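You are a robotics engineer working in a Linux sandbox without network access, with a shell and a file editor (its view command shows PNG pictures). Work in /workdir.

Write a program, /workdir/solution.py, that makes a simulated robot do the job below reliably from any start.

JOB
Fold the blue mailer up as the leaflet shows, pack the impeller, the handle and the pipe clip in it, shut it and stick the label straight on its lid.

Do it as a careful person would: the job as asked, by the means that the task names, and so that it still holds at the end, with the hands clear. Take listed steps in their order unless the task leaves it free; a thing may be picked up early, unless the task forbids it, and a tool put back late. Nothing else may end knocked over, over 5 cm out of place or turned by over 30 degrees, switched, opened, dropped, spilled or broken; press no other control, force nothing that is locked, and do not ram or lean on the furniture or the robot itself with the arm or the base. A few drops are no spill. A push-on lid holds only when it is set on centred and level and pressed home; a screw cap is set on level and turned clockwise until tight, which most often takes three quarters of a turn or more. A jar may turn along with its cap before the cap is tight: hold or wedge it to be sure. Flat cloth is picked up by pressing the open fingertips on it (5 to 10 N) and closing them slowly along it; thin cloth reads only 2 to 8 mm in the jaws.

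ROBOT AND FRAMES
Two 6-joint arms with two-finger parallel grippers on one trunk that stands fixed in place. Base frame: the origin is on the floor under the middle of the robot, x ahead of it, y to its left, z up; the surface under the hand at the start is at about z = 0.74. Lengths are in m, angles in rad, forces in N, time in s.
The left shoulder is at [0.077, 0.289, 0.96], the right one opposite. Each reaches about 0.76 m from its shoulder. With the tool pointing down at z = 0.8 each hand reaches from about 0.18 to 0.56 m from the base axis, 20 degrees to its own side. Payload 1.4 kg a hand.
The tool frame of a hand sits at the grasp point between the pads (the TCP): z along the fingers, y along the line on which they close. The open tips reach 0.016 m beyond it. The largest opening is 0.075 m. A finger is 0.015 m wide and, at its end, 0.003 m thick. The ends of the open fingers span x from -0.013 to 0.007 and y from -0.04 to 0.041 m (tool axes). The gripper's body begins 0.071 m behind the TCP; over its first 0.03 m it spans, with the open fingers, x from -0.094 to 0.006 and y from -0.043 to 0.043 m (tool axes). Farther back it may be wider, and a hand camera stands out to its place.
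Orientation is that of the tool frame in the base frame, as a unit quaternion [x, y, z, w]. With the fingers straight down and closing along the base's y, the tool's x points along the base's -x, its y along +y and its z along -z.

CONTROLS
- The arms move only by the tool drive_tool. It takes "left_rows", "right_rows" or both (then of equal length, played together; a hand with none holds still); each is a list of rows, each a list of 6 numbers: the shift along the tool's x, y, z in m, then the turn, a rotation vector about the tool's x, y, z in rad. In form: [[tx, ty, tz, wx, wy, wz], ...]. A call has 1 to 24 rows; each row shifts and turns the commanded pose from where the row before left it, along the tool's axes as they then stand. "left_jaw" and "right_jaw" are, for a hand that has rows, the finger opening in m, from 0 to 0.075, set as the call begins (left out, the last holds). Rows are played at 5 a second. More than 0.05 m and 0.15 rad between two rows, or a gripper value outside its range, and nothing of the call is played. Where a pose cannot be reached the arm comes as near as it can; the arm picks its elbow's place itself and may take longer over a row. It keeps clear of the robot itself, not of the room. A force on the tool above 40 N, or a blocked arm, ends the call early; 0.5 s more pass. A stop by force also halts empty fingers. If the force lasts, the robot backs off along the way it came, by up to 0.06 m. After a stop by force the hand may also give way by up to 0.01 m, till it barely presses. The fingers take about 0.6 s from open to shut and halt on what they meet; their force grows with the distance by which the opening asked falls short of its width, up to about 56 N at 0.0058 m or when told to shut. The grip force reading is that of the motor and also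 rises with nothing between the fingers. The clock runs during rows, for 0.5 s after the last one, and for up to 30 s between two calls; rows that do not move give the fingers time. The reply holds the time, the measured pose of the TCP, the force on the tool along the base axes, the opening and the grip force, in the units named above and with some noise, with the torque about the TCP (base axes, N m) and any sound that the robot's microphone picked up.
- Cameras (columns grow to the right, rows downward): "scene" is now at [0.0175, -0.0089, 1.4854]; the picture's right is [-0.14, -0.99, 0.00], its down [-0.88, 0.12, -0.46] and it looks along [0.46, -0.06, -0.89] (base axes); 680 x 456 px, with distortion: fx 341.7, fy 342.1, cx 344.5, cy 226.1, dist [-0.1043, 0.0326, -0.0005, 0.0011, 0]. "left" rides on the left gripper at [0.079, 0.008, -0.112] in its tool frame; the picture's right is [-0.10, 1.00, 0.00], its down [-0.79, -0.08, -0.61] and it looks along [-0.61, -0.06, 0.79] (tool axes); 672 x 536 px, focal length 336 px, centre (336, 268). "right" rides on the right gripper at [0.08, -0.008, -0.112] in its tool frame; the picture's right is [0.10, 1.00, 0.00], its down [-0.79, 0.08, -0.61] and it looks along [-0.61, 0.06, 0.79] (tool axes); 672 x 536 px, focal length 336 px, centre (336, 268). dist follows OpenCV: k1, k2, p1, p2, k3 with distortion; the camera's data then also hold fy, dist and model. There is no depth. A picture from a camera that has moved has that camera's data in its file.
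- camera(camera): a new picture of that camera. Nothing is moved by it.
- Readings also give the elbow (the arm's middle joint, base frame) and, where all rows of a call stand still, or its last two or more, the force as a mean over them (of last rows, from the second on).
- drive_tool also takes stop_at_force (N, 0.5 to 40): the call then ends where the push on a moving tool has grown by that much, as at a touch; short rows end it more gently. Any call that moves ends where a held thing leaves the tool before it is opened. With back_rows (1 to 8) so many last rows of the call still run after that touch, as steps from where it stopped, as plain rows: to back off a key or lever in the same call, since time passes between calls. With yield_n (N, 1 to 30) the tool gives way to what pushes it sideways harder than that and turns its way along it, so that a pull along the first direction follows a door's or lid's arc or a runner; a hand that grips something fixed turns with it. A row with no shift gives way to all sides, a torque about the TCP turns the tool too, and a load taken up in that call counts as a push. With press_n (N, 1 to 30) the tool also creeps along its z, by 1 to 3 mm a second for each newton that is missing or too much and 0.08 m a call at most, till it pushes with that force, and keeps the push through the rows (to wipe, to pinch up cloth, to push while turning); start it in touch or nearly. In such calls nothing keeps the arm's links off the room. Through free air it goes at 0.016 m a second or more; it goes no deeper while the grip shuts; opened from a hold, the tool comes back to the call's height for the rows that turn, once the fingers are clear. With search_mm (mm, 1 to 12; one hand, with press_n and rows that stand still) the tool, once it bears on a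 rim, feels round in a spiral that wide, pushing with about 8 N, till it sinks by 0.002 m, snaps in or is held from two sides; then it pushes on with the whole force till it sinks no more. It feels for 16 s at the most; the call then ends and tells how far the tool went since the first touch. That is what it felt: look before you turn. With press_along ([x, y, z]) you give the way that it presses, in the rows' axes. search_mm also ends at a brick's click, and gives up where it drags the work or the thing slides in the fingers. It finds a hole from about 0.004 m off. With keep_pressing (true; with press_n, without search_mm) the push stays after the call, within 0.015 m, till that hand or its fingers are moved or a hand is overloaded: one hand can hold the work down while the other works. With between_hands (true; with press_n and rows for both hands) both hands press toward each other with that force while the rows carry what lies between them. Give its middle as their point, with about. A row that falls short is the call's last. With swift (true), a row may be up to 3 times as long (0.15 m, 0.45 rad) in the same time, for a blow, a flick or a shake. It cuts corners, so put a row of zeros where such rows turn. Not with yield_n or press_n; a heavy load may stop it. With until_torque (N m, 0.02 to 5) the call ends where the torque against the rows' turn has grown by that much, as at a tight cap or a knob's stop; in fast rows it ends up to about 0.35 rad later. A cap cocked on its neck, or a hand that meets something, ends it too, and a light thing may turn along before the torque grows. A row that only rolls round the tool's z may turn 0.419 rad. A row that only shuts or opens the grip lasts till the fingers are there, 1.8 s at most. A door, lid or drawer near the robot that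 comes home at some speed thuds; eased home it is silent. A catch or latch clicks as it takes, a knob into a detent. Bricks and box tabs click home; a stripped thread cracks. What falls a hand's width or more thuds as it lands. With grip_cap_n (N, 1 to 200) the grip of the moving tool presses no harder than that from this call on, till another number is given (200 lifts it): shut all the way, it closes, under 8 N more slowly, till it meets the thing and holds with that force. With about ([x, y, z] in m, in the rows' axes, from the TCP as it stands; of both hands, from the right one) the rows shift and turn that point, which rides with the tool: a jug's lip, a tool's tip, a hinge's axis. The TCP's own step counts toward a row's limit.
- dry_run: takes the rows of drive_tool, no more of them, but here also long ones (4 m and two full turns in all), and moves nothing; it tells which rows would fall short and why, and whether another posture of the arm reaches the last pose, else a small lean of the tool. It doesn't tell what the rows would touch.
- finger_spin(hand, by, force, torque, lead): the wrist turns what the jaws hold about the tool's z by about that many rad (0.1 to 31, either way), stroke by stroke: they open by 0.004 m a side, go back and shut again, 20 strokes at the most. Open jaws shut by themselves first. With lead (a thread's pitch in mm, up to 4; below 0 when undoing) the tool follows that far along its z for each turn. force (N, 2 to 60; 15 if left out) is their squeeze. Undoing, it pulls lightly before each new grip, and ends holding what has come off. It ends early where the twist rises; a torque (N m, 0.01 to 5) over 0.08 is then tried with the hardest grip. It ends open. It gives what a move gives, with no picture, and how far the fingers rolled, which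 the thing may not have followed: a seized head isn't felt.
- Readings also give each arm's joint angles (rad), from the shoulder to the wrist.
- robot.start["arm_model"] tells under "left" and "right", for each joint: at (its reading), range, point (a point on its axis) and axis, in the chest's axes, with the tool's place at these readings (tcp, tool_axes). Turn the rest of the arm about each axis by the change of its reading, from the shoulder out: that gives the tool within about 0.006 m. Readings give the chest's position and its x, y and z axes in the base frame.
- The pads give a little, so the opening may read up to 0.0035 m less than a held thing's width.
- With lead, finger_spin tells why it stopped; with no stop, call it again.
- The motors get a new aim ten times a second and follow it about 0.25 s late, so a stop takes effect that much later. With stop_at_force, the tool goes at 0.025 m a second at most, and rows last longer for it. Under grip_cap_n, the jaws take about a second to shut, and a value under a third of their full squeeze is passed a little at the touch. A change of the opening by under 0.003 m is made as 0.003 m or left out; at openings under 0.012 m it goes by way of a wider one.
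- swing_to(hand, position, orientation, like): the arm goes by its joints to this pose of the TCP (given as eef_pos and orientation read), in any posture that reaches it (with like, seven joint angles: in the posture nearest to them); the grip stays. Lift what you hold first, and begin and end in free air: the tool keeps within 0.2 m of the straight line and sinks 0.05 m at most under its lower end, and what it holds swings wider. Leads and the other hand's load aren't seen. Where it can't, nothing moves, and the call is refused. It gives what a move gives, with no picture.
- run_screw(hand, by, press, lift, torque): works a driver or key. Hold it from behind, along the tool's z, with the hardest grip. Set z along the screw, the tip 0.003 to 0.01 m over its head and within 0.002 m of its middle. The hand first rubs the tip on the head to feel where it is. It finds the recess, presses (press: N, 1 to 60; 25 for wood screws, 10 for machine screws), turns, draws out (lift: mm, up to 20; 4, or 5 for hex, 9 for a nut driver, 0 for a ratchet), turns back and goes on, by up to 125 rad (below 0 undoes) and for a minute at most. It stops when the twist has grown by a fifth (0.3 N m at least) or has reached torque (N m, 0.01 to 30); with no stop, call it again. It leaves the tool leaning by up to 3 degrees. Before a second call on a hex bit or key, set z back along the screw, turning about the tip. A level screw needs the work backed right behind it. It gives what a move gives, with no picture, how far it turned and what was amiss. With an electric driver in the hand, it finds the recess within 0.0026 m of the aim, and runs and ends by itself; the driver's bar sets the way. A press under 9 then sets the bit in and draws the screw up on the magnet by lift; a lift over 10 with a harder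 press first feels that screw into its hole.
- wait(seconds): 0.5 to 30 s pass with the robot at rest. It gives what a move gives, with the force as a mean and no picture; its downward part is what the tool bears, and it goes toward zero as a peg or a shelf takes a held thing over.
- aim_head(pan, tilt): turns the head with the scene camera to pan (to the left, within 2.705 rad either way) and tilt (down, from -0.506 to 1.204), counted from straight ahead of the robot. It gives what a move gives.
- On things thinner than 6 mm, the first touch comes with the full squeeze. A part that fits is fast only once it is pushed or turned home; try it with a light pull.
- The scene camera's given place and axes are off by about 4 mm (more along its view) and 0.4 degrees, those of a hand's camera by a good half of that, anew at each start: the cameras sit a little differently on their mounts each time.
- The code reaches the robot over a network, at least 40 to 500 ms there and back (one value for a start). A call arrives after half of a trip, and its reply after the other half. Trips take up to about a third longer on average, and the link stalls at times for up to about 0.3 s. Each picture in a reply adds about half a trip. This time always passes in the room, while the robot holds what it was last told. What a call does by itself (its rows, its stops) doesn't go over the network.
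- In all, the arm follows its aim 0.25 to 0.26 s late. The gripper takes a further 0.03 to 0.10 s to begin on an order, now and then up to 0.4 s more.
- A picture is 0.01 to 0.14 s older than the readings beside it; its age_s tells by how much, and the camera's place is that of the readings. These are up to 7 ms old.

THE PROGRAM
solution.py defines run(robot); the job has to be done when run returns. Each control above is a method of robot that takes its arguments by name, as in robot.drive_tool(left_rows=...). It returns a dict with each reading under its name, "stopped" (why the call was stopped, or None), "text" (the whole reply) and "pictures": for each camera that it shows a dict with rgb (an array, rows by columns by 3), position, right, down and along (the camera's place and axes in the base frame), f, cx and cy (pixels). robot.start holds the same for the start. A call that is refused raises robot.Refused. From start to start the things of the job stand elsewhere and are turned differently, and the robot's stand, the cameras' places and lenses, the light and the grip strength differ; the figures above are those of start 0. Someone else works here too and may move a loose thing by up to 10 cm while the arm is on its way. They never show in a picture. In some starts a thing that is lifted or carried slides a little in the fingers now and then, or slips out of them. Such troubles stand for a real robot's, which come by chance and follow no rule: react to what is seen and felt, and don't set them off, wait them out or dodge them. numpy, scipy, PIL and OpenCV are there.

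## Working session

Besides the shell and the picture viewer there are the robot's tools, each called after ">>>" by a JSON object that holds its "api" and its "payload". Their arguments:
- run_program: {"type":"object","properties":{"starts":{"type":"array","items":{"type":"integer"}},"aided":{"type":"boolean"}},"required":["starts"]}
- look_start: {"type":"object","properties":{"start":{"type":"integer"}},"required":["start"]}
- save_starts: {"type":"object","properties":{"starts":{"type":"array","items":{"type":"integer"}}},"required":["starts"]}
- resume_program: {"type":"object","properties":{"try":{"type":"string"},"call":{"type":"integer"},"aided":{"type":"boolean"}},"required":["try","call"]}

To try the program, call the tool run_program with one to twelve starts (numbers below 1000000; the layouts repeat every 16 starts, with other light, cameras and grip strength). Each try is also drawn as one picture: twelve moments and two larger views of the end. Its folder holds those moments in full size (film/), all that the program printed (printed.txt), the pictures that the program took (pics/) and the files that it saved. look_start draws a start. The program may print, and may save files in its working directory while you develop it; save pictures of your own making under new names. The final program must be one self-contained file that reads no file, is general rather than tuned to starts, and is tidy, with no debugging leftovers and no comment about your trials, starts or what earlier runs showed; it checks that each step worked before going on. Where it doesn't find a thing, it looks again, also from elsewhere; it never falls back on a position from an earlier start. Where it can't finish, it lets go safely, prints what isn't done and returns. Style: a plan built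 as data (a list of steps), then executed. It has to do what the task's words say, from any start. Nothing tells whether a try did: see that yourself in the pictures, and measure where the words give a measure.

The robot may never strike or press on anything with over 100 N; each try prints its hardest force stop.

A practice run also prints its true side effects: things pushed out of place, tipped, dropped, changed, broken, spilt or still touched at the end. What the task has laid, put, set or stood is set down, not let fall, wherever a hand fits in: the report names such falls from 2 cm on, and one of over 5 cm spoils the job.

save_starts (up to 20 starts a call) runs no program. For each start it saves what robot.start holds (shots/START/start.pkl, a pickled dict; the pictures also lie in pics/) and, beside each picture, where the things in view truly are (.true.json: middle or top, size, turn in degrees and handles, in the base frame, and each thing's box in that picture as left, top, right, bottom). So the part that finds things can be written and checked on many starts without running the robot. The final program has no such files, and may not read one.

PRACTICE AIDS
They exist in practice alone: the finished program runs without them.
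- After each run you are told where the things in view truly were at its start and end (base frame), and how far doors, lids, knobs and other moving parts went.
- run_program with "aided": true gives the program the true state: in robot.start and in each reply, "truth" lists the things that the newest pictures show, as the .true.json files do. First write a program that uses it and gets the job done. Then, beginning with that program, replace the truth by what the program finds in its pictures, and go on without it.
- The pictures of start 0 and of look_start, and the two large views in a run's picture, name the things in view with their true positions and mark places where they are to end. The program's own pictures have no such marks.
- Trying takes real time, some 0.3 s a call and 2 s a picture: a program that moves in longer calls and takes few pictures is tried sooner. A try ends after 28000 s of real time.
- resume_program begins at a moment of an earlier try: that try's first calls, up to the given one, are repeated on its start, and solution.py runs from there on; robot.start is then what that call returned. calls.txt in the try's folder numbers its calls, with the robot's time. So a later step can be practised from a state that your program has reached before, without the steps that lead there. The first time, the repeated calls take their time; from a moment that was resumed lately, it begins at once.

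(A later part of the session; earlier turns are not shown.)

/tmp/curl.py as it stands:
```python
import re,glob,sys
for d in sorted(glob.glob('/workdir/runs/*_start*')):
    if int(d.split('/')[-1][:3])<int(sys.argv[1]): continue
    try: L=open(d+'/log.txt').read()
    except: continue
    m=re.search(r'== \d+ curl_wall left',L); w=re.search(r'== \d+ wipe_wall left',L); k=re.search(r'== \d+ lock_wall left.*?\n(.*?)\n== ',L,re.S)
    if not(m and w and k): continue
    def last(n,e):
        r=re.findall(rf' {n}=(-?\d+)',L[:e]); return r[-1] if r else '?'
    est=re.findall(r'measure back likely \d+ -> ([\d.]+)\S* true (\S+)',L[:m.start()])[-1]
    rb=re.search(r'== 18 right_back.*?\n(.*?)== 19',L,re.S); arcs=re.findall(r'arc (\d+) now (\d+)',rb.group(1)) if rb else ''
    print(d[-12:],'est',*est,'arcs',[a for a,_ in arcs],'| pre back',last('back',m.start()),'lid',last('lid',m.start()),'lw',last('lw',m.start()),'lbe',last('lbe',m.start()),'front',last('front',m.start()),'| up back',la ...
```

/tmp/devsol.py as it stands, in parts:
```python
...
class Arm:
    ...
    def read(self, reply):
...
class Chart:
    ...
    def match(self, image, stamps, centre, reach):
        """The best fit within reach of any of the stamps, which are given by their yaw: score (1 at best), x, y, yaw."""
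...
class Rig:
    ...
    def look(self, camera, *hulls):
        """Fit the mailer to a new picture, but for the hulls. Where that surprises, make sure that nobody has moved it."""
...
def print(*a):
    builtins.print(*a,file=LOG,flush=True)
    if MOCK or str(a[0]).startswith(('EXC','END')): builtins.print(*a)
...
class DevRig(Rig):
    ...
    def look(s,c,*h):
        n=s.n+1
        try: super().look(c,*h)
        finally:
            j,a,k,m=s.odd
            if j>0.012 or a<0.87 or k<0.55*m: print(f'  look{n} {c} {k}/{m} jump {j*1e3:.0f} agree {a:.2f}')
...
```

```bash
cd /workdir/src; cat d_track.py
```

```text
# ---------------------------------------------------------------- seeing

class View:
    """A picture with its lens, its colours evened out, and the camera's pose."""

    def __init__(self, name, picture):
        self.name = name
        self.focus = np.array([picture["f"], picture.get("fy", picture["f"])])
        self.centre = np.array([picture["cx"], picture["cy"]])
        self.dist = np.array(picture.get("dist", np.zeros(5)))
        axes = np.c_[picture["right"], picture["down"], picture["along"]]
        self.told = pose(picture["position"], Rotation.from_matrix(axes).as_matrix())
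        self.pose = self.told
        rgb = cv2.GaussianBlur(np.asarray(picture["rgb"]).astype(np.float32), (0, 0), 0.6)
        spread = (rgb.max(2) - rgb.min(2)) / (rgb.max(2) + 1)
        grey = rgb[(spread < 0.3) & (rgb.mean(2) > 70)]
        white = np.median(grey / grey.mean(1)[:, None], 0) if len(grey) > 2000 else np.ones(3)
        self.rgb = rgb / white.astype(np.float32)
        self.blue = self.rgb[..., 2] - self.rgb[..., 0]
        self.tint = self.blue / (self.rgb[..., 2] + self.rgb[..., 0] + 20)
        self.hidden = np.zeros(self.blue.shape, np.uint8)

    @property
    def eye(self):
        return self.pose[:3, 3]

    def depth(self, points):
        return (points - self.eye) @ self.pose[:3, 2]

    def project(self, points):
        local = (points - self.eye) @ self.pose[:3, :3]
        x, y = (local[:, :2] / np.maximum(local[:, 2:], 0.005)).T
        k1, k2, p1, p2, k3 = self.dist
        r = np.minimum(x * x + y * y, 2.0)
        gain = 1 + k1 * r + k2 * r * r + k3 * r ** 3
        flat = np.c_[x * gain + 2 * p1 * x * y + p2 * (r + 2 * x * x),
                     y * gain + p1 * (r + 2 * y * y) + 2 * p2 * x * y]
        return flat * self.focus + self.centre

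    def hide(self, hulls):
        """Mark what the robot's own parts cover."""
        self.hidden[:] = 0
        for corners in hulls:
            corners = corners[self.depth(corners) > 0.015]
            if len(corners) > 2:
                outline = cv2.convexHull(np.clip(self.project(corners), -9000, 9000).astype(np.int32))
                cv2.fillConvexPoly(self.hidden, outline, 1)
        self.hidden = cv2.dilate(self.hidden, np.ones((7, 7), np.uint8))

    def weigh(self):
        """A coarse map: 1 where the picture is blue, -1 where it isn't, 0 where it can't tell."""
        self.shrink = 4 if self.name in HANDS else 2
        evidence = np.clip((self.tint - 0.17) / 0.08, -1, 1) * (1 - self.hidden)
        evidence[(evidence < 0) & (self.rgb.max(2) < 45)] = 0
        self.evidence = cv2.resize(evidence, None, fx=1 / self.shrink, fy=1 / self.shrink, interpolation=cv2.INTER_AREA)

    def paint(self, mask, corners):
        """Add a convex polygon to a mask of the coarse map's size."""
        depth = self.depth(corners) - 0.02
        if depth.min() < 0:
            after, beyond = np.roll(corners, -1, 0), np.roll(depth, -1)
            cuts = corners + (after - corners) * (depth / (depth - beyond + 1e-12))[:, None]
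            corners = np.stack([corners, cuts], 1)[np.c_[depth >= 0, depth * beyond < 0]]
        if len(corners) > 2:
            pixels = (self.project(corners) + 0.5) / self.shrink - 0.5
            cv2.fillConvexPoly(mask, np.round(pixels * 8).astype(np.int32), 1, shift=3)

    def sample(self, image, pixels, outside=0.0, order=1):
        return map_coordinates(image, [pixels[..., 1], pixels[..., 0]], order=order, cval=outside)

    def covered(self, pixels):
        return self.sample(self.hidden, pixels, 1, 0) > 0

    def blue_ends(self, pixels, normals, radius):
        """How far along each normal the blue ends, the nearest such place within radius, or nan."""
        steps = np.arange(-np.ceil(radius.max()) - 3, np.ceil(radius.max()) + 3.1, 0.5)
        line = pixels[:, None] + normals[:, None] * steps[None, :, None]
        blue, tint, covered = self.sample(self.blue, line), self.sample(self.tint, line), self.covered(line)
        n = len(steps)

        def at(values, k):
            return values[:, 6 + k:n - 6 + k]

        inside = (at(blue, -3) + at(blue, -5)) / 2
        good = (at(tint, -4) > 0.22) & (at(tint, -6) > 0.22) & ~at(covered, -4) & ~at(covered, 4)
        good &= np.minimum(at(tint, 2), at(tint, 4)) < 0.55 * at(tint, -5)
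        good &= np.minimum(at(blue, 2), at(blue, 4)) < 0.5 * inside
        slope = [at(blue, k - 1) - at(blue, k + 1) for k in (-1, 0, 1)]
        good &= (slope[1] >= slope[0]) & (slope[1] > slope[2]) & (slope[1] > 0.17 * inside)
        found = steps[6:-6] + 0.25 * (slope[0] - slope[2]) / np.minimum(slope[0] - 2 * slope[1] + slope[2], -1e-3)
        found = np.where(good & (np.abs(steps[6:-6]) <= radius[:, None]), found, np.inf)
        best = found[np.arange(len(found)), np.abs(found).argmin(1)]
        return np.where(np.isfinite(best), best, np.nan)


PLACE = np.arange(3)
ANGLE = {name: 3 + k for k, name in enumerate(CREASES)}
OFFSET = {hand: 3 + len(CREASES) + 6 * k + np.arange(6) for k, hand in enumerate(HANDS)}
MOUNT = {name: 15 + len(CREASES) + 6 * k + np.arange(6) for k, name in enumerate(HANDS + ("scene",))}
PLAY = np.array([6, 5, 7, 6, 4, 4]) * 1e-3


class Tracker:
    """A Kalman filter over the mailer's place and creases and the errors of arms and cameras.

    It fits the outlines of the panels to the edges of the blue in a picture."""

    def __init__(self, arms):
        self.arms = arms
        sigma = np.full(MOUNT["scene"][-1] + 1, 0.3 * DEG)
        for hand in HANDS:
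            sigma[OFFSET[hand]] = 0.02, 0.025, 0.025, 0.025, 0.035, 0.04
            sigma[MOUNT[hand]] = [0.002] * 3 + [0.25 * DEG] * 3
        sigma[MOUNT["scene"]] = [0.003, 0.003, 0.005] + [0.35 * DEG] * 3
        self.x, self.cov = np.zeros(len(sigma)), np.diag(sigma ** 2)
        self.seen_at = {hand: (arms[hand].q, arms[hand].load) for hand in HANDS}
        self.holder = self.held_at = None
        self.laden, self.settled = set(), set()

    @property
    def frame(self):
        return pose((*self.x[:2], TABLE), turn((0, 0, self.x[2])))

    @property
    def creases(self):
        return self.x[3:3 + len(CREASES)]

    @property
    def poses(self):
        return panel_poses(self.frame, self.creases)

    def posed(self, name, *degrees):
        """The pose that a panel would have with its crease, and those of its forebears, at these angles."""
        angles, crease = self.creases.copy(), name
        for value in degrees:
            angles[CREASES.index(crease)], crease = value * DEG, PANELS[crease].parent
        return panel_poses(self.frame, angles)[name]

    def distance(self, points, frame=None):
        """How far points are from the card, with the mailer as it lies or in another frame."""
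        gaps = []
        for name, m in panel_poses(self.frame if frame is None else frame, self.creases).items():
            local = carry(inverse(m), points)
            beside = np.maximum((local @ PANELS[name].normals.T - PANELS[name].reach).max(1), 0)
            gaps.append(np.hypot(beside, local[:, 2]))
        return np.min(gaps, 0) - CARD / 2

    def angle(self, name):
        return self.x[ANGLE[name]] / DEG

    def doubt(self, name):
        return np.sqrt(self.cov[ANGLE[name], ANGLE[name]]) / DEG

    def loosen(self, index, sigma):
        self.cov[index, index] += np.square(sigma)

    def expect(self, name, degrees, within):
        k = ANGLE[name]
        self.cov[k, :] = self.cov[:, k] = 0
        self.x[k], self.cov[k, k] = degrees * DEG, (within * DEG) ** 2

    def settle(self, name, degrees, within):
        """Note that a crease has its last shape."""
        self.expect(name, degrees, within)
        self.settled.add(name)

    def shaken(self, mm, degrees):
        self.loosen(PLACE, (mm * MM, mm * MM, degrees * DEG))

    def ride(self, hand):
        """From now on the mailer moves with this hand, or with none."""
        self.holder, self.held_at = hand, hand and self.arms[hand].q

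    def follow_holder(self):
        if self.holder:
            arm = self.arms[self.holder]
            before, now = (arm.chain(q + arm.offset)[0] for q in (self.held_at, arm.q))
            spin = turn_of(now[:3, :3] @ before[:3, :3].T)[2]
            self.x[:2] = (now[:3, 3] + turn((0, 0, spin)) @ (self.frame - before)[:3, 3])[:2]
            self.x[2] += spin
            self.held_at = arm.q

    def place_camera(self, view):
        """Put the view where the camera truly is; returns the axes and points of the arm's joints."""
        mount = self.x[MOUNT[view.name]]
        view.pose = view.told @ pose(mount[:3], turn(mount[3:]))
        for hand, arm in self.arms.items():
            arm.offset = self.x[OFFSET[hand]]
        if view.name in HANDS:
            arm = self.arms[view.name]
            true, points, axes = arm.chain(arm.q + arm.offset)
            view.pose = true @ inverse(arm.chain(arm.q)[0]) @ view.pose
            return axes, points

    def prepare(self, view, *hulls):
        if view.name in HANDS:
            arm, (q, load) = self.arms[view.name], self.seen_at[view.name]
            self.loosen(OFFSET[view.name], PLAY * min(1.3, 0.15 + np.linalg.norm(arm.q - q) / 0.5))
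            self.loosen(OFFSET[view.name], np.minimum(0.012, 0.25 * np.abs(arm.load - load)))
            self.seen_at[view.name] = arm.q, arm.load
        self.place_camera(view)
        plinth = np.array(list(product((0, PLINTH[0] + 0.008), np.linspace(-0.46, 0.46, 9), PLINTH[1:])))
        hulls = [*hulls] if view.name in HANDS else [*hulls, plinth]
        for hand, arm in self.arms.items():
            parts, camera = arm.hulls()
            hulls += parts[:3] if hand == view.name else parts + [camera]
        view.hide(hulls)
        view.weigh()

    def outline(self, view, wanted=slice(None)):
        """The rim points that should show as edges: index, place, pixel, normal, pixels per metre."""
        poses = self.poses
        index = np.arange(len(RIM))[wanted]
        m = np.array(list(poses.values()))[RIM_PANEL[index]]
        points = np.einsum("nij,nj->ni", m[:, :3, :3], RIM[index]) + m[:, :3, 3]
        out, face = np.einsum("nij,nj->ni", m[:, :3, :3], RIM_OUT[index]), m[:, :3, 2]
        sight = view.eye - points
        far = np.linalg.norm(sight, axis=1)
        sight /= far[:, None]
        facing = (face * sight).sum(1)
        points = points + face * np.sign(facing)[:, None] * CARD / 2
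        across = np.cross(np.cross(out, face), sight)
        across *= (np.sign((across * out).sum(1)) / (np.linalg.norm(across, axis=1) + 1e-9))[:, None]
        pixels = view.project(points)
        along = view.project(points + np.cross(out, face) * MM) - pixels
        normals = along[:, ::-1] * (1, -1) / (np.linalg.norm(along, axis=1)[:, None] + 1e-9)
        scale = ((view.project(points + across * MM) - pixels) * normals).sum(1) / MM
        normals *= np.sign(scale)[:, None]
        scale = np.abs(scale)
        gap = across * (3 / (scale + 1e-9))[:, None]
        ok = (view.depth(points) > 0.03) & (np.abs(facing) > 0.12) & ~view.covered(pixels)
        ok &= np.abs(first_hit(poses, view.eye, points - gap) - 1) * far < 0.001 + 5 / (scale * np.abs(facing) + 1e-9)
        behind = first_hit(poses, view.eye, points + gap)
        ok &= np.isinf(behind) | (RIM_CUT[index] & ((out * sight).sum(1) * CARD * scale > 1.2) & (behind > 1))
        return index[ok], points[ok], pixels[ok], normals[ok], (across * scale[:, None])[ok]

    def slopes(self, view, index, points, gain):
        """How each edge moves in the picture with each unknown."""
        moment = np.cross(points, gain)

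        def turning(axes, pivots):
            return moment @ axes.T + gain @ np.cross(pivots, axes).T

        poses, jac = self.poses, np.zeros((len(index), len(self.x)))
        jac[:, :2] = gain[:, :2]
        jac[:, 2:3] = turning(np.array([[0, 0, 1.0]]), self.frame[:3, 3])
        axes = np.array([poses[n][:3, :3] @ PANELS[n].axis for n in CREASES])
        pivots = np.array([carry(poses[n], PANELS[n].point) for n in CREASES])
        jac[:, 3:3 + len(CREASES)] = turning(axes, pivots) * RIM_MOVED[index]
        if view.name in HANDS:
            jac[:, OFFSET[view.name]] = -turning(*self.place_camera(view))
        jac[:, MOUNT[view.name]] = -np.c_[gain @ view.pose[:3, :3], turning(view.pose[:3, :3].T, view.eye)]
        return jac

    def fit(self, view, wanted=slice(None), rounds=9):
        """Update from one picture. Returns, for the rim points in view, their index and whether they match."""
        start, prior = self.x.copy(), np.linalg.inv(self.cov)
        information = prior
        for k in range(rounds):
            self.place_camera(view)
            index, points, pixels, normals, gain = self.outline(view, wanted)
            if len(index) < 8:
                return index, np.zeros(len(index), bool)
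            jac, scale = self.slopes(view, index, points, gain), np.linalg.norm(gain, axis=1)
            noise = np.hypot(0.5, scale * np.where(RIM_CUT[index], 0.5, 1.2) * MM)
            spread = np.sqrt(((jac @ self.cov) * jac).sum(1)) * 0.6 ** k
            miss = view.blue_ends(pixels, normals, np.clip(3 * spread, 1.5 + 2 * noise, 45))
            ok = np.isfinite(miss)
            step, loose = np.zeros(len(start)), np.hypot(noise, 0.6 * spread)[ok]
            for _ in range(4):
                weight = 0.25 / noise[ok] ** 2 / (1 + ((miss[ok] - jac[ok] @ step) / loose) ** 2) ** 2
                weight *= (noise[ok] / loose) ** 1
                information = prior + jac[ok].T @ (weight[:, None] * jac[ok])
                step = np.linalg.solve(information, jac[ok].T @ (weight * miss[ok]) + prior @ (start - self.x))
            self.x = self.x + step
        self.cov = np.linalg.inv(information)
        self.place_camera(view)
        return index, np.abs(np.nan_to_num(miss, nan=99)) < 0.7 + 1.5 * noise

    def overlap(self, view, k=None, steps=(0,)):
        """How well the panels cover the blue and nothing else, with unknown k changed by each of the steps."""
        poses, still = self.poses, np.zeros(view.evidence.shape, np.uint8)
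        corners = {name: carry(m, PANELS[name].corners) for name, m in poses.items()}
        crease = CREASES[k - 3] if k is not None and k > 2 else None
        moving = [name for name in PANELS if crease is None or hangs_on(name, crease)]
        for name in PANELS.keys() - moving:
            view.paint(still, corners[name])
        scores = []
        for step in steps:
            if crease:
                panel = PANELS[crease]
                change = pivot(carry(poses[crease], panel.point), poses[crease][:3, :3] @ panel.axis * step)
            else:
                change = pivot(self.frame[:3, 3], (0, 0, step)) if k == 2 else pose(np.eye(3)[k or 0] * step)
            mask = still.copy()
            for name in moving:
                view.paint(mask, carry(change, corners[name]))
            scores.append(cv2.sumElems(view.evidence * mask)[0])
        return np.array(scores)

    def agreement(self, view):
        """The share of blue where the mailer should show bare, or 1 if little of it is in view."""
        masks = np.zeros((2, *view.evidence.shape), np.uint8)
        for name, m in self.poses.items():
            view.paint(masks[int(name in self.laden)], carry(m, PANELS[name].corners))
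        seen = view.evidence[masks[0] > masks[1]]
        return (np.maximum(seen, 0).sum() + 100) / (np.abs(seen).sum() + 100)

    def relocate(self, view, xs, ys, yaws):
        """Search the mailer, folded as it is, from a grid of places. Returns how well it fits there."""
        def score(place):
            self.x[PLACE] = place
            return self.overlap(view)[0]

        def climb(place):
            for size in (1, 0.5, 0.25, 0.12):
                steps = size * np.vstack([np.zeros(3), np.diag([0.03, 0.03, 0.25]), -np.diag([0.03, 0.03, 0.25])])
                for _ in range(6):
                    k = np.argmax([score(place + step) for step in steps])
                    place = place + steps[k]
                    if k == 0:
                        break
            return place

        starts = sorted(product(xs, ys, np.multiply(yaws, DEG)), key=score)[-8:]
        self.x[PLACE] = max((climb(np.array(place)) for place in starts), key=score)
        self.x[2] = (self.x[2] + np.pi) % (2 * np.pi) - np.pi
        self.cov[PLACE, :] = self.cov[:, PLACE] = 0
        self.shaken(8, 3)
        self.update(view)
        return self.agreement(view)

    def search_near(self, view, reach=0.06, swing=15):
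        """Search the mailer round the place where it should be, so many metres and degrees either way."""
        x, y, yaw = (self.x[PLACE] + np.outer((-1, 0, 1), (reach, reach, swing * DEG))).T
        return self.relocate(view, x, y, yaw / DEG)

    def surprise(self, view):
        """The one change of the place or of a crease that explains the blue best: gain, unknown, new value."""
        options = []
        for k in (*PLACE, *(ANGLE[name] for name in CREASES if name not in self.settled)):
            if k < 2:
                steps = np.array([-25, -16, -10, -5, 5, 10, 16, 25]) * MM
            elif k == 2:
                steps = np.array([-9, -5, -2.5, 2.5, 5, 9]) * DEG
            else:
                steps = np.array([-100, -80, -60, -45, -33, -24, -16, -10, -5, 5, 10, 16, 24, 33, 45, 60, 80]) * DEG
                angles = (self.x[k] + steps) / DEG
                steps = steps[(angles > (-40 if "back ear" in CREASES[k - 3] else -14)) & (angles < 146)]
            scores = self.overlap(view, k, np.r_[0, steps])
            gains = scores[1:] - scores[0] - 8 * np.log1p(steps ** 2 / self.cov[k, k]) - 10 * np.abs(steps)
            options.append((gains.max(), k, self.x[k] + steps[gains.argmax()]))
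        return max(options)

    def update(self, view):
        """Update from one picture, giving up beliefs that it plainly contradicts. Returns as fit does."""
        start, cov = self.x.copy(), self.cov.copy()
        result = self.fit(view)
        for _ in range(4):
            gain, k, value = self.surprise(view)
            if gain < 0:
                break
            kept, score = (self.x, self.cov), self.overlap(view)[0] + result[1].sum()
            start[k], cov[k, :], cov[:, k] = value, 0, 0
            cov[k, k] = (4 * MM if k < 2 else 2 * DEG if k == 2 else 5 * DEG) ** 2
            self.x, self.cov = start.copy(), cov.copy()
            other = self.fit(view)
            if self.overlap(view)[0] + other[1].sum() < score + 20:
                self.x, self.cov = kept
                self.place_camera(view)
                break
            result = other
        return result

    def find(self, view, name, low, high):
        """Search a crease's angle between two bounds; returns how many points of its outline show."""
        moved = RIM_MOVED[:, CREASES.index(name)]
        before, scores = self.angle(name), {}
        self.fit(view, ~moved, 6)
        for degrees in np.arange(low, high + 1, 1.5):
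            self.x[ANGLE[name]] = degrees * DEG
            index, _, pixels, normals, gain = self.outline(view, moved)
            if len(index):
                radius = 1.5 + 2.5 * MM * np.linalg.norm(gain, axis=1)
                near = np.nan_to_num(1 - (view.blue_ends(pixels, normals, radius) / radius) ** 2)
                scores[degrees] = (near - 0.25).sum()
        if not scores or max(scores.values()) < 3:
            self.expect(name, before, (high - low) / 4)
            return 0
        self.expect(name, max(scores, key=scores.get), 3)
        index, match = self.fit(view)
        return int(match[moved[index]].sum())
```

```bash
cd /workdir/src; cat /tmp/heal.py; echo ------; cat /tmp/chk.py; echo ------; cat mock.py; echo -----; cat z_dev.py; cat x/com.py x/all.py; cat mk.py lg.sh
```

```text
import sys,pickle,os,re,glob; os.chdir('/tmp'); sys.path.insert(0,'/tmp'); import devsol as S, numpy as np, copy
for a in sys.argv[1:]:
    r,s,n=a.split(':'); o=a
    for k in (0,1.5,3):
        c,pic,st,fr=pickle.load(open(f'/workdir/runs/{int(r):03d}_start{s}/look{int(n):03d}.pkl','rb'))
        rig=S.restore(st); v=S.View(c,pic); m=rig.mailer; m.prepare(v,*([rig.pinch.hull(rig.arms['right'].tip)] if rig.pinch else [])); f=m.frame; x=m.x.copy()
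        m.loosen(S.OFFSET[c],k*S.PLAY); _,match=m.update(v)
        o+=f" | k{k} moved {S.off_by(f,m.frame)[0]:.0f} {match.sum()}/{len(match)} {((m.x-x)[S.OFFSET[c]]*1e3).round().astype(int).tolist()}"
    print(o)
------
import sys,pickle,os,re,glob; os.chdir('/tmp'); sys.path.insert(0,'/tmp'); import numpy as np
for d in sorted(glob.glob('/workdir/runs/*_start*')):
    if int(d.split('/')[-1][:3])<int(sys.argv[1]): continue
    try: L=open(d+'/log.txt').read().split('\n')
    except: continue
    step=''
    for i,l in enumerate(L):
        if l.startswith('=='): step=l.split()[2]
        m=re.match(r'  check (\d+) (\d+) (-?\d+) (-?\d+) (\S+) #(\d+)',l)
        if not m: continue
        s,t,b,a=map(int,m.groups()[:4]); n=int(m.group(6))
        if s<10 and t<4: continue
        try: c,pic,st,fr=pickle.load(open(f'{d}/look{n:03d}.pkl','rb'))
        except: continue
        T=st['rig']['truth'].get('blue mailer'); x=st['mailer']['x']
        e=(np.hypot(*(x[:2]-T['centre'][:2]))*1e3,(np.degrees(x[2])-T['yaw']-90+180)%360-180) if T else (0,0)
        print(d[-12:],step,f'found {s} {t} score {b}->{a} ({a/max(b,1):.2f}) err {e[0]:.0f} {e[1]:.0f}','|',L[i+1][:48], '| ACCEPTED' if a>=max(b,20)+60 else '')
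------
"kinematic stand-in for the robot: catches exceptions, unreachable poses and keep-clear hits. usage: mock.py start"
import sys,os,pickle,json,glob,io,contextlib
sys.path[:0]=['/workdir','/workdir/dev']; os.chdir('/workdir/dev'); import geo
os.makedirs('/tmp/mock',exist_ok=True); os.chdir('/tmp/mock')
import solution as S, numpy as np
S.MOCK=True
import g2; os.chdir('/tmp/mock')
S.fit_sheet=lambda v,p,o,s:(p,float(v.name=="left" or M0.jaw["right"]>0.005))
def _reloc(t,*a):
    if t.x[:2].any(): return 1
    m=M0.rig.truth['blue mailer']; t.x[:3]=*m['centre'][:2],((m['yaw']+270)%360-180)*S.DEG; return 1
S.Tracker.relocate=_reloc; S.Tracker.agreement=lambda t,v:1
S.Tracker.update=lambda t,v:(np.arange(200),np.ones(200,bool))
def _search(t,v,c,r,least=0):
    if t.name=='label' and least==0.78: return False
    if t.pose is None: T=M0.rig.truth[t.name]; lab=t.name=='label'; t.pose=S.pose(T['centre'],S.about('z',T['yaw']+90*lab))@S.pose((-0.0455*lab,0,0))
    t.score=1; M0.was[t.name]=S.on_table(t); return True
S.Thing.search=_search
_sd=S.set_down
def set_down(rig,end):
    part=rig.parts[rig.last]; part.pose=end@S.inverse(M0.at)@M0.was[part.name]; _sd(rig,end)
S.set_down=set_down
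S.Tracker.surprise=lambda t,v:(-1,0,0)
S.Tracker.find=lambda t,v,n,lo,hi:(t.expect(n,t.angle(n),0.5),99)[1]
class Mock:
    class Refused(Exception): pass
    def __init__(s,n):
        s.start=pickle.load(open(f'/workdir/shots/{n}/start.pkl','rb')); t={}
        for f in glob.glob(f'/workdir/shots/{n}/pics/*.true.json'):
            j=json.load(open(f)); t.update({x['name']:x for x in(j if isinstance(j,list) else j['things'])})
        s.start['truth']=list(t.values()); s.said=set()
        s.X={h:S.inverse(S.Arm(h,s.start).chain(S.Arm(h,s.start).q)[0])@S.View(h,s.start['pictures'][h]).told for h in S.HANDS}
    def attach(s,rig):
        s.rig=rig; rig.seed=False; s.q={h:a.q for h,a in rig.arms.items()}; s.jaw={h:a.jaw for h,a in rig.arms.items()}
        cm=S.Arm.commands
        def commands(arm,path,forces,*x):
            q=arm.wanted; out=cm(arm,path,forces,*x); o=rig.arms[S.OTHER[arm.hand]]; B=geo.full(o.hand,o.goal,o.wanted,o.jaw)
            for M,qc in list(zip(path,out))[::2]+[(path[-1],out[-1])]:
                C=geo.full(arm.hand,arm.chain(qc)[0]@S.TIP,qc,arm.jaw); Bc=geo.full(o.hand,o.chain(o.sent)[0]@S.TIP,o.sent,o.jaw)
                q=arm.solve(M,q); M0=M; M=arm.chain(q+arm.offset)[0]@S.TIP; bent=np.linalg.norm(S.turn_of(M0[:3,:3].T@M[:3,:3]))/S.DEG; A=geo.full(arm.hand,M,q,arm.jaw); l=geo.hand(arm.hand,arm.jaw)[1]; n=len(l)
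                fr=rig.mailer.poses; hc=g2.handclear(arm.hand,M,s.jaw[arm.hand] if s.nj is None else s.nj,fr); hc.pop('plate'); hc.pop('table'); hc.update({'L'+k:d.min() for k,d in g2.pd(fr,A[n:]).items()})
                for k,v,lim in(*[(k,v,0.003) for k,v in hc.items()],('cplate',geo.plate(C[:n,:3]).min(),0.010),('clink',(geo.plate(C[n:,:3])-C[n:,3]).min(),0.018),('carm',geo.armarm(C[::2],Bc[::2]),0.015),('plate',geo.plate(A[:n,:3]).min(),0.008),('arm',geo.armarm(A[::2],B[::2]),0.015),('feeder',(S.to_feeder(rig,A[:,:3])-A[:,3]).min() if rig.label.pose is not None and rig.step!='take_label' else 1,0.012),('table',A[:n][l>1,2].min()-0.74,0.008),('bent',-bent/1000,-0.001)):
                    if v<lim: s.warn(rig,arm.hand,k,v,M)
            return out
        S.Arm.commands=commands; mv=S.Rig.move
        def move(r,h,*a,**k):
            s.nj=k['jaw']/1000 if k.get('jaw') is not None else None; return mv(r,h,*a,**k)
        S.Rig.move=move
    nj=None; W={}; was={}
    def warn(s,rig,h,k,v,M):
        key=(rig.stage,h,k); p=S.carry(S.inverse(rig.mailer.frame),M[:3,3])*1e3; w=s.W.setdefault(key,[9,None,rig.n,rig.n]); w[3]=rig.n
        if v<w[0]: w[:2]=v,p
    def reply(s):
        r=dict(stopped=None,text='',t=0)
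        for h,a in s.rig.arms.items():
            q=np.zeros(7); q[S.JOINTS]=s.q[h]; r.update({h+'_joint angles':q,h+'_eef_pos':a.chain(s.q[h])[0][:3,3],h+'_force':[0,0,0],h+'_gripper_width':0.009 if abs(s.jaw[h]-0.007)<1e-6 else max(s.jaw[h],0.002),h+'_grasp_force':33})
        return r
    def drive_tool(s,**k):
        for h in S.HANDS:
            if h+'_rows' in k:
                R=np.array(k[h+'_rows']); assert len(R)<=24 and np.linalg.norm(R[:,:3],axis=1).max()<0.05 and np.linalg.norm(R[:,3:],axis=1).max()<0.15
                s.q[h]=s.rig.arms[h].wanted; s.jaw[h]=k.get(h+'_jaw',s.jaw[h])
        if k.get('grip_cap_n')==32: s.jaw['left' if 'left_jaw' in k else 'right']=0.0086
        if k.get('grip_cap_n')==22:
            s.at=s.rig.arms['left'].goal; s.jaw['left']=S.HANDLING[s.rig.last].width/1e3
        r=s.reply()
        if os.environ.get('INJ') and np.random.rand()<0.03: r['stopped']=f"stopped in row 3 ({np.random.choice(S.HANDS)} hand): the arm was blocked; the commanded pose is now the measured one"
        if abs(k.get('left_jaw',0)-0.013)<1e-9 or abs(k.get('right_jaw',0)-0.013)<1e-9: r['text']='heard: click, click'
        return r
    def swing_to(s,**k): return s.reply()
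    def wait(s,seconds): return s.reply()
    def aim_head(s,pan,tilt): return s.reply()
    def camera(s,camera):
        p=dict(s.start['pictures'][camera]); p['rgb']=p['rgb']*0+120
        if camera in S.HANDS:
            M=s.rig.arms[camera].chain(s.q[camera])[0]@s.X[camera]; p.update(position=M[:3,3],right=M[:3,0],down=M[:3,1],along=M[:3,2])
        return dict(stopped=None,text='',pictures={camera:p})
o=io.StringIO()
M0=Mock(int(sys.argv[1]))
with contextlib.redirect_stdout(o): S.run(M0)
for l in o.getvalue().split('\n'):
    if l.startswith(('EXC','stroke')) or len(sys.argv)>2: print(l)
    elif l.startswith('=='):
        k=int(l.split()[1]); w=[f"{h[0]}:{n} {v[0]*1e3:.0f}@{v[2]}-{v[3]}({v[1][0]:.0f},{v[1][1]:.0f},{v[1][2]:.0f})" for (st,h,n),v in Mock.W.items() if st==k and(len(sys.argv)<2 or os.environ.get('ALL') or n in('cplate','clink','carm','plate','arm','bent','table','feeder'))]
        if w or os.environ.get('V'): print(l.split(' t=')[0][:50],*w)
-----
# ---- dev harness
import pickle, traceback, zlib, base64, time
import builtins
LOG=open('log.txt','w')
def print(*a):
    builtins.print(*a,file=LOG,flush=True)
    if MOCK or str(a[0]).startswith(('EXC','END')): builtins.print(*a)
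MOCK=False
np.set_printoptions(precision=1, suppress=True, linewidth=200)
TN={'front wall':'front','back wall':'back','lid':'lid','tuck flap':'tuck'}
for _s in HANDS: TN.update({f'{_s} outer wall':f'{_s} outer',f'{_s} wall top':f'{_s} top',f'{_s} inner wall':f'{_s} inner',f'{_s} front ear':f'{_s} front ear',f'{_s} back ear':f'{_s} back ear',f'{_s} lid wing':f'{_s} wing'})
def short(n): return ''.join(w[0] for w in n.split()) if ' ' in n else n
class DevRig(Rig):
    seed=False; clicks=0; back_keeps=93
    def __init__(s,robot):
        super().__init__(robot); s.truth={}; s.n=0; s.t=0; s.fresh={}; s.note(robot.start)
    def note(s,r):
        s.t=r.get('t',s.t)
        if r.get('truth'): s.fresh={}
        for t in r.get('truth',[]):
            s.truth[t['name']]=t
            if t['name'][12:] in TN and 'now' in t: s.fresh[TN[t['name'][12:]]]=t['now']
        T={t['name']:t for t in r.get('truth',[])}
        if T and 'blue mailer' not in T and 'blue mailer lid' in T and abs(T['blue mailer lid'].get('now',0)-90)<5 and 'blue mailer front wall' in T:
            c,f=(np.array(T['blue mailer '+n]['centre']) for n in('lid','front wall')); s.truth['blue mailer']=dict(centre=c,yaw=round(np.arctan2(*(c-f)[1::-1])/DEG)-90,tilt=0)
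        x=[l for l in r['text'].split('\n') if l and not l.startswith(('left_','right_','chest','head','t:','taken')) and 'joints allow' not in l and 'stops so far' not in l]
        if x or r['stopped']: print('  !!',s.n,str(x)[:170])
    def call(s,control,**a):
        r=super().call(control,**a); s.n+=1; s.note(r)
        if control=='camera': s.pic=r['pictures'][a['camera']]
        return r
    def state(rig): return dict(arms={h:rig.arms[h].__dict__ for h in HANDS},mailer={n:v for n,v in rig.mailer.__dict__.items() if n!='arms'},things={t.name:t.pose for t in (*rig.parts.values(),rig.label)},pinch=getattr(rig,'pinch',None) and rig.pinch.__dict__,rig={n:v for n,v in rig.__dict__.items() if n not in('robot','pic','arms','mailer','parts','label','pinch')})
    def reseed(s,pos=False):
        m=s.truth['blue mailer']; k=s.mailer
        d=np.r_[m['centre'][:2],(m['yaw']+90)*DEG]-k.x[:3]
        if pos or np.abs(d[:2]).max()>0.012 or abs(d[2])>3*DEG: k.x[:3]+=d; k.shaken(4,1.5)
        for n,a in s.fresh.items(): k.expect(n,a,1.5)
    def picture(s,c,*h):
        if s.seed: s.reseed()
        v=super().picture(c,*h); s.view=None
        pickle.dump((c,s.pic,s.state(),s.fresh),open(f'look{s.n:03d}.pkl','wb'))
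        return v
    def look(s,c,*h):
        n=s.n+1
        try: super().look(c,*h)
        finally:
            j,a,k,m=s.odd
            if j>0.012 or a<0.87 or k<0.55*m: print(f'  look{n} {c} {k}/{m} jump {j*1e3:.0f} agree {a:.2f}')
    def measure(s,name,likely,*a):
        r=super().measure(name,likely,*a); s.show(f"  measure {name} likely {likely:.0f} -> {'None' if r is None else '%.1f+-%.1f'%(r,s.mailer.doubt(name))} true {s.fresh.get(name,'?')}"); return r
    def show(s,tag,*hs):
        o=f'{tag} #{s.n} '
        for h in hs: o+=f"{h[0]}:{s.where(h)} F{np.round(s.arms[h].force@s.mailer.frame[:3,:3]).astype(int)} j{s.arms[h].jaw*1000:.1f}/{getattr(s.arms[h],'squeeze',0):.0f} "
        m=s.truth.get('blue mailer')
        b=m and (round(m['centre'][0]*500),round(m['centre'][1]*500),m['yaw'],m['tilt'],*np.round(s.mailer.x[:2]*300))
        if m and b!=s.__dict__.get('lastbox'): s.lastbox=b; o+=f"box({m['centre'][0]*1000:.0f},{m['centre'][1]*1000:.0f},{m['yaw']+90:.0f}{',t%d'%m['tilt'] if m['tilt'] else ''}) "+f"e({s.mailer.x[0]*1e3-m['centre'][0]*1e3:.0f},{s.mailer.x[1]*1e3-m['centre'][1]*1e3:.0f},{s.mailer.x[2]/DEG-m['yaw']-90:.0f}) "
        said=s.__dict__.setdefault('said',{}); new={n:a for n,a in sorted(s.fresh.items()) if abs(a-said.get(n,0))>1.5}; said.update(new)
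        o+=' '.join(f'{short(n)}={a:.0f}' for n,a in new.items())
        print(o)
def restore(st,robot=None):
    rig=DevRig.__new__(DevRig); rig.robot=robot
    rig.arms={h:Arm.__new__(Arm) for h in HANDS}; rig.mailer=Tracker.__new__(Tracker)
    for h in HANDS: rig.arms[h].__dict__.update(st['arms'][h]); rig.arms[h].limits[2,0]=STRAIGHT_ELBOW
    rig.taken_from=rig.pinch=None; rig.mailer.holder=None; rig.mailer.laden={'base'} if st['rig'].get('stage',0)>34 else set(); rig.mailer.settled=set(st['rig'].get('locked',()))|{n for n in CREASES if 'ear' in n and st['mailer']['x'][ANGLE[n]]>80*DEG}; rig.home=(*st['mailer']['x'][:2],st['mailer']['x'][2]/DEG); rig.mailer.__dict__.update(st['mailer'],arms=rig.arms); rig.parts,rig.label=make_parts(),make_label(); rig.__dict__.update(st['rig'])
    for t in (*rig.parts.values(),rig.label): t.pose=st.get('things',{}).get(t.name)
    if st.get('pinch'): rig.pinch=Pinch.__new__(Pinch); rig.pinch.__dict__.update(st['pinch'])
    rig.mailer.seen_at={h:v if type(v) is tuple else (v,rig.arms[h].load) for h,v in rig.mailer.seen_at.items()}; return rig
class Stop(BaseException): pass
def stop(rig): raise Stop
def run(robot):
    global recover
    k0=0
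    if RESUME:
        opts=[(*pickle.loads(zlib.decompress(base64.b64decode(b))),k) for b,k in RESUME]
        k0,st,k=min(opts,key=lambda o:abs(o[1]['rig']['t']-robot.start['t'])); rig=restore(st,robot); k0=k0 if k is None else k
    else: rig=DevRig(robot)
    if type(robot).__name__=='Mock': robot.attach(rig)
    skip=[k0]; rig.stage=k0
    def wrap(k,f):
        def step(rig,*a):
            if k<skip[0]: return
            skip[0]=0; rig.stage=k; rig.step=f.__name__
            print('==',k,f.__name__,*[x for x in a if len(str(x))<12],f'@{rig.n} t={rig.t:.0f}',*[f'{h[0]}-res {(m.sent-m.q-m.load)*1e3}' for h,m in rig.arms.items() if np.abs(m.sent-m.q-m.load).max()>0.042])
            pickle.dump((k,rig.state()),open(f'ck{rig.n}.pkl','wb'))
            try: f(rig,*a)
            except Trouble as e:
                print('EXC',k,f'@{rig.n}',str(e)[:110],[f.name for f in traceback.extract_tb(e.__traceback__)][1:4]); raise
        return step
    count=iter(range(999)); plan=[(aim,[(wrap(next(count),f),*a) for f,*a in steps]) for aim,steps in DEV]
    try: carry_out(rig,plan)
    except Stop: pass
    except Exception as e: print('EXC',repr(e),[(f.name,f.lineno) for f in traceback.extract_tb(e.__traceback__)][1:])
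    print('END',rig.stage,rig.n)
def upto(name,nth=0,extra=()):
    "PLAN cut before the nth step of that name"
    out=[]
    for aim,steps in PLAN:
        for i,(f,*a) in enumerate(steps):
            if f.__name__==name:
                if nth==0: return out+[(aim,steps[:i]+list(extra)+[(stop,)])]
                nth-=1
        out.append((aim,steps))
def _lab(s):
    if 'label' not in s.truth: return ''
    t=s.truth['label']; m=s.truth['blue mailer']; p=carry(inverse(pose((*m['centre'][:2],TABLE),about('z',m['yaw']+90))),np.array(t['centre']))*1e3
    return f"L{p.round()} yaw{t['yaw']-m['yaw']:.0f} t{t['tilt']} z{t.get('foot_top_z')} f{s.truth.get('label feeder',{}).get('centre')}"
DevRig.lab=_lab
def _part(s,p):
    p=s.parts[p] if type(p) is str else p; s.last=p.name
    if p.name not in s.truth: return ''
    t=s.truth[p.name]; c=np.array(t['centre']); m=s.truth['blue mailer']; b=carry(inverse(pose((*m['centre'][:2],TABLE),about('z',m['yaw']+90))),c)*1e3
    return f"T{(b if abs(b[1])<100 else c*1e3).round()} y{t['yaw']:.0f} t{t['tilt']} "+(f"e{(p.pose[:2,3]-c[:2])*1e3}" if p.pose is not None else '')
DevRig.part=_part

DevRig.hts=lambda s:' '.join(f"{n}{(s.truth.get('blue mailer'+(' '+k if k else ''),{}).get('centre',[0,0,0.74])[2]-0.74)*1e3:.0f}" for n,k in(('li','left inner wall'),('lo','left outer wall'),('b',''),('ro','right outer wall'),('ri','right inner wall')))
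DEV=PLAN
#!/usr/bin/env python3
"mk.py exp.py [run:start:call[:step] ...]: build a dev solution (FULL=1: with the debug pictures), optionally resuming; mk.py clean: the final program"
import sys,glob,zlib,base64,pickle,os,py_compile
os.chdir('/workdir/src'); sys.path.insert(0,'.'); from strip import source
if sys.argv[1]=='clean':
    open('../solution.py','w').write(source('clean')); py_compile.compile('../solution.py',doraise=True); sys.exit()
s=source('full' if os.environ.get('FULL') else 'lean')+open('z_dev.py').read()+open('x/com.py').read()+open(sys.argv[1]).read()
r=[]
for a in sys.argv[2:]:
    n,st,call,*k=a.split(':'); d=f'../runs/{int(n):03d}_start{st}'; b=open(f'{d}/ck{call}.pkl','rb').read(); r.append((base64.b64encode(zlib.compress(b)),int(k[0]) if k else None))
    print('resume',os.path.basename(d),pickle.loads(b)[1]['rig']['n'],'step',pickle.loads(b)[0])
open('../solution.py','w').write(s+f'\nRESUME={r!r}\n'); py_compile.compile('../solution.py',doraise=True)
#!/bin/bash
# lg.sh run start from to : part of a log, without the slide's rows
sed -n "/^== ${3:-0} /,/^== ${4:-999} /p" /workdir/runs/$(printf %03d $1)_start$2/log.txt | grep -v '^    [0-9]' | grep -v "^  !! [0-9]* \[.stops so far[^,]*,[^,]*N.\]$" | cut -c1-${W:-190}
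```

```bash
cd /workdir/runs; python3 - <<'E'
import glob,re
for d in sorted(glob.glob('*_start*')):
    if int(d[:3])<100: continue
    try: L=open(d+'/log.txt').read().split('\n')
    except: continue
    step=''
    for i,l in enumerate(L):
        if l.startswith('=='): step=l.split()[2]
        m=re.match(r'  look(\d+) (\w+) (\d+)/(\d+) jump (\d+) agree (\S+)',l)
        if m and int(m.group(5))>=15 and m.group(2)!='scene':
            print(d[:3],d[9:],step,l.strip(),'|',L[i-1].strip()[:34] if 'check' in L[i-1] else '-','|',L[i+1].strip()[:52] if L[i+1].startswith(('EXC','  watch')) else '')
E
```

```text
110 143 lay_out look75 right 147/176 jump 28 agree 0.99 | check 1 0 2119 2119 0.97 #76 box(5 | 
110 147 lay_out look78 left 145/157 jump 22 agree 0.99 | check 0 0 2642 2640 0.97 #79 | 
110 147 lay_out look84 right 156/173 jump 15 agree 0.99 | check 0 0 2572 2567 0.97 #85 | 
110 150 lay_out look80 right 217/244 jump 20 agree 0.99 | check 0 0 5564 5565 0.99 #81 | 
111 161 lay_out look76 right 71/73 jump 48 agree 0.99 | check 0 0 3518 3520 0.98 #77 | 
111 163 lay_out look76 left 123/136 jump 24 agree 0.99 | check 0 0 3220 3220 0.98 #77 | 
111 163 lay_out look82 right 163/176 jump 17 agree 0.99 | check 0 0 3145 3146 0.98 #83 | 
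111 165 lay_out look76 left 149/158 jump 35 agree 0.99 | check 0 0 3920 3919 0.98 #77 | 
111 165 pin_box look701 right 166/204 jump 16 agree 0.97 | check 18 5 501 737 0.88 #702 box(3 | 
111 165 lay_label look770 right 171/187 jump 17 agree 0.97 | check 13 10 96 123 0.96 #771 box(3 | watch (np.float64(0.14514216122104703), np.float64(0
111 166 lay_out look81 right 212/250 jump 20 agree 0.99 | check 0 0 5366 5366 0.99 #82 | 
111 167 lay_out look95 left 145/156 jump 18 agree 0.99 | check 0 0 5320 5321 0.98 #96 | 
111 167 pin_box look667 right 166/223 jump 15 agree 0.98 | check 13 3 684 938 0.88 #668 box(3 | 
111 168 lay_out look80 right 173/179 jump 16 agree 0.99 | check 1 0 4480 4482 0.98 #81 | 
111 170 lay_out look74 left 139/150 jump 29 agree 0.99 | check 0 0 4435 4436 0.98 #75 box(3 | 
111 170 pin_box look698 right 174/212 jump 15 agree 0.98 | check 15 4 645 860 0.90 #699 box(3 | 
111 173 lay_out look90 left 149/169 jump 20 agree 0.99 | check 0 0 3015 3016 0.98 #91 | 
111 175 lay_out look74 right 145/177 jump 25 agree 1.00 | check 1 0 2170 2171 0.97 #75 | 
113 213 lay_out look75 left 141/151 jump 32 agree 0.99 | check 0 0 4143 4141 0.98 #76 box(3 | 
113 214 lay_out look88 right 177/215 jump 17 agree 1.00 | check 0 0 4278 4277 0.99 #89 | 
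113 214 pin_box look715 right 174/216 jump 15 agree 0.98 | check 19 3 389 673 0.89 #716 box(3 | 
113 215 lay_out look93 left 159/186 jump 22 agree 0.99 | check 0 0 5316 5318 0.98 #94 | 
113 219 lay_out look69 left 148/175 jump 15 agree 0.99 | check 1 0 2911 2911 0.99 #70 | 
113 219 pin_box look696 right 155/205 jump 15 agree 0.98 | check 13 5 428 603 0.90 #697 box(3 | 
113 222 lay_out look100 right 161/182 jump 20 agree 0.99 | check 0 0 3439 3434 0.98 #101 | 
113 223 lay_out look75 right 160/174 jump 32 agree 0.99 | check 1 0 2815 2817 0.98 #76 | 
113 223 lay_out look94 left 175/190 jump 15 agree 0.98 | check 0 0 4736 4736 0.98 #95 | 
113 223 lay_out look222 right 170/183 jump 15 agree 0.99 | check 0 0 4797 4798 0.99 #223 | 
113 227 lay_out look84 left 139/151 jump 31 agree 0.99 | check 0 0 3416 3419 0.98 #85 box(3 | 
113 227 lay_out look90 right 146/159 jump 16 agree 0.99 | check 0 0 3324 3324 0.98 #91 | 
113 239 lay_out look75 right 153/186 jump 25 agree 0.99 | check 1 0 2663 2665 0.98 #76 | 
113 239 lay_out look95 left 164/180 jump 17 agree 0.99 | check 0 0 4442 4443 0.98 #96 | 
113 243 lay_out look75 left 151/162 jump 18 agree 0.99 | check 0 0 3219 3217 0.97 #76 | 
113 243 pin_box look756 right 161/207 jump 15 agree 0.98 | check 12 2 484 625 0.87 #757 box(4 | 
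115 222 tst look586 left 170/291 jump 63 agree 0.96 | check 32 2 574 776 0.82 #587 box(4 | EXC 38 @587 the mailer has been moved ['tst', 'grip_
116 239 lay_out look75 right 151/182 jump 25 agree 0.99 | check 1 0 2661 2664 0.98 #76 | 
116 239 lay_out look95 left 164/181 jump 17 agree 0.98 | check 0 0 4454 4454 0.98 #96 | 
119 225 lay_out look75 right 69/69 jump 46 agree 0.99 | check 0 0 4919 4920 0.98 #76 | 
119 225 lay_out look93 left 193/201 jump 18 agree 0.99 | check 0 0 5308 5308 0.98 #94 | 
119 228 pin_box look702 right 156/208 jump 15 agree 0.97 | check 14 4 487 687 0.90 #703 box(3 | 
119 229 lay_out look101 left 152/165 jump 28 agree 0.99 | check 0 0 3120 3122 0.99 #102 | 
119 229 lay_label look792 right 199/210 jump 32 agree 0.97 | check 25 12 55 97 0.98 #793 box(37 | watch (np.float64(0.33830926619684204), np.float64(0
119 229 lay_label look828 right 148/270 jump 26 agree 0.98 | check 3 2 69 66 0.97 #829 box(409, | watch (np.float64(25.26534514908433), np.float64(0.3
119 229 lay_label look844 right 145/249 jump 25 agree 0.98 | check 3 2 73 70 0.97 #845 | watch (np.float64(25.20302634080016), np.float64(0.1
119 229 lay_label look860 right 173/205 jump 22 agree 0.96 | check 3 2 73 70 0.97 #861 | watch (np.float64(22.312703277924527), np.float64(3.
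119 229 lay_label look876 right 157/263 jump 25 agree 0.99 | check 2 3 72 68 0.96 #877 | watch (np.float64(24.133635685267503), np.float64(0.
119 230 lay_out look84 right 162/183 jump 20 agree 0.99 | check 0 0 4718 4714 0.99 #85 | 
119 231 lay_out look77 right 188/192 jump 19 agree 0.98 | check 0 0 3588 3589 0.98 #78 | 
119 231 lay_out look98 left 165/188 jump 24 agree 0.99 | check 0 0 4027 4029 0.98 #99 | 
119 232 lay_label look812 right 167/177 jump 27 agree 0.98 | check 30 7 101 157 0.94 #813 | watch (np.float64(0.07971942489793586), np.float64(0
119 232 lay_label look848 right 182/215 jump 19 agree 0.94 | check 3 1 125 107 0.91 #849 box(40 | watch (np.float64(18.210750378280093), np.float64(4.
119 232 lay_label look865 right 126/219 jump 25 agree 0.97 | check 3 1 123 110 0.94 #866 box(40 | watch (np.float64(24.654806236198407), np.float64(0.
119 232 lay_label look881 right 132/240 jump 24 agree 0.97 | check 5 0 117 103 0.93 #882 box(40 | watch (np.float64(24.143233233856375), np.float64(0.
119 232 lay_label look897 right 128/225 jump 27 agree 0.98 | check 1 1 104 100 0.93 #898 box(40 | watch (np.float64(26.377403199309864), np.float64(0.
119 233 lay_out look55 left 183/194 jump 25 agree 0.99 | check 0 0 4347 4344 0.98 #56 | 
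119 234 lay_out look77 left 140/155 jump 25 agree 0.99 | check 0 0 3778 3778 0.98 #78 | 
119 237 lay_out look76 left 143/155 jump 20 agree 0.99 | check 1 0 3914 3908 0.98 #77 box(4 | 
119 238 lay_out look82 right 151/178 jump 21 agree 0.99 | check 0 0 2822 2820 0.99 #83 | 
119 238 raise_front look275 right 180/203 jump 15 agree 0.99 | check 2 0 1393 1401 0.98 #276 box( | 
119 238 pin_box look751 right 161/203 jump 17 agree 0.98 | check 14 3 326 477 0.87 #752 box(3 | 
119 255 lay_out look75 right 151/177 jump 25 agree 0.99 | check 1 0 1747 1748 0.98 #76 box(5 | 
```

```bash
cd /workdir/src; ./lg.sh 119 233 18 23; python3 /tmp/curl.py 119 2>&1 | tail -30
```

```text
== 18 right_back left @312 t=650
  arc 92 now 92 b0 shift[ 2.4  2.  -4. ] #320 l:[ 64.3  57.6 203.6] F[-1 -2 -2] j0.0/36 back=88 lid=5
  measure back likely 86 -> 84.6+-1.1 true 84.8 #323 box(408,87,-2) e(2,0,1) back=85 lid=1
== 19 right_front right @323 t=672
front righted #324 r:[-55.8 -24.3  40.6] F[-3 -3  8] j2.4/50 front=88
== 20 curl_wall left @324 t=674
up #329 l:[  0.2  96.5 122.9] F[ 4  2 -2] j0.0/35 back=80 lbe=88 lfe=89 li=4 lo=84 lt=4
== 21 wipe_wall left @332 t=690
wipe 57 48 [-1.   0.  -5.3] #333 l:[-2.3 63.6 76.4] F[0 4 0] j47.8/1 lbe=92 li=21 lo=90 lt=54
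wipe 56 38 [-2.4  0.  -5.5] #334 l:[-1.9 65.3 60.8] F[-3  4  5] j38.1/1 box(408,86,-2) e(3,1,1) lbe=94 li=40 lt=69
wipe 50 34 [-2.1  0.  -4.5] #335 l:[-0.5 65.9 48.9] F[-2  5  5] j32.6/2 li=63 lt=74
wipe 40 32 [ 1.  -0.  -1.1] #336 l:[ 2.3 66.4 34.4] F[0 3 5] j31.8/2 li=78
wipe 28 30 [ 6.  -0.1  2.3] #337 l:[ 8.5 69.5 22.3] F[-1  1  4] j28.3/2 back=81 li=89 lt=72
wipe 20 30 [ 9.9 -0.2  3.4] #338 l:[15.6 71.3 18.2] F[-5  1  7] j28.3/1 lbe=92 li=90
wipe 19 30 [13.5 -0.3  3.9] #339 l:[16.4 70.9 18.1] F[-8  2 10] j28.2/2 box(409,85,-3) e(3,2,2) 
== 22 lock_wall left @339 t=703
close #340 l:[16.5 76.7 19.8] F[ 3  3 -6] j8.6/34 box(409,84,-3) e(3,2,1) lbe=90 li=112 lt=68
press 20 #341 l:[11.1 78.6 14.6] F[-1  2 26] j8.6/34 box(409,84,-3) e(3,2,1) 
eased 13 #342 l:[12.9 77.  15.6] F[-2  0 23] j13.8/0 li=105 lt=71
eased 0 #343 l:[13.1 77.5 15.7] F[-2  4 27] j9.6/29 lfe=91 li=110 lt=69
  !! 344 ['heard: click, click']
eased 13 #344 l:[13.  78.  14.8] F[-1  0 22] j12.6/0 back=83 li=99 lt=80
== 23 hold_wall left @345 t=716
119_start225 est 86.4 86.9 arcs ['92'] | pre back 87 lid -0 lw 6 lbe 89 front 88 | up back 87 lw 6 | wiped back 87 front 88 lt 100 li 61 | seats 1 1
119_start226 est 86.4 86.8 arcs ['88'] | pre back 87 lid -0 lw 6 lbe 83 front 88 | up back 85 lw 6 | wiped back 85 front 88 lt 98 li 60 | seats 1 1
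119_start228 est 87.3 87.4 arcs ['92'] | pre back 87 lid 2 lw 6 lbe 84 front 88 | up back 85 lw 6 | wiped back 85 front 88 lt 98 li 61 | seats 1 1
119_start229 est 87.1 85.6 arcs ['92'] | pre back 86 lid 2 lw 6 lbe 83 front 88 | up back 83 lw 6 | wiped back 85 front 88 lt 96 li 65 | seats 1 1
119_start230 est 85.7 86.7 arcs ['92'] | pre back 87 lid -0 lw 5 lbe 85 front 87 | up back 87 lw 5 | wiped back 87 front 87 lt 99 li 61 | seats 1 1
119_start231 est 85.7 87.0 arcs ['88'] | pre back 87 lid -0 lw 6 lbe 85 front 88 | up back 87 lw 6 | wiped back 87 front 88 lt 98 li 61 | seats 1 3
119_start232 est 86.6 87.0 arcs ['92'] | pre back 87 lid 2 lw 7 lbe 85 front 88 | up back 87 lw 7 | wiped back 87 front 88 lt 100 li 60 | seats 1 1
119_start233 est 84.6 84.8 arcs ['92'] | pre back 85 lid 1 lw 7 lbe 78 front 88 | up back 80 lw 7 | wiped back 81 front 88 lt 72 li 90 | seats 1 2
119_start234 est 86.8 87.0 arcs ['92'] | pre back 87 lid 2 lw 6 lbe 84 front 87 | up back 85 lw 6 | wiped back 85 front 87 lt 99 li 60 | seats 1 1
119_start237 est 84.0 84.5 arcs ['92'] | pre back 84 lid -0 lw 7 lbe 84 front 88 | up back 84 lw 7 | wiped back 84 front 88 lt 98 li 62 | seats 1 1
119_start238 est 85.9 86.7 arcs ['92'] | pre back 87 lid 0 lw 7 lbe 93 front 87 | up back 87 lw 7 | wiped back 87 front 88 lt 99 li 61 | seats 1 1
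119_start255 est 84.8 85.2 arcs ['92'] | pre back 85 lid 2 lw 6 lbe 81 front 87 | up back 82 lw 6 | wiped back 84 front 87 lt 90 li 72 | seats 1 1
```

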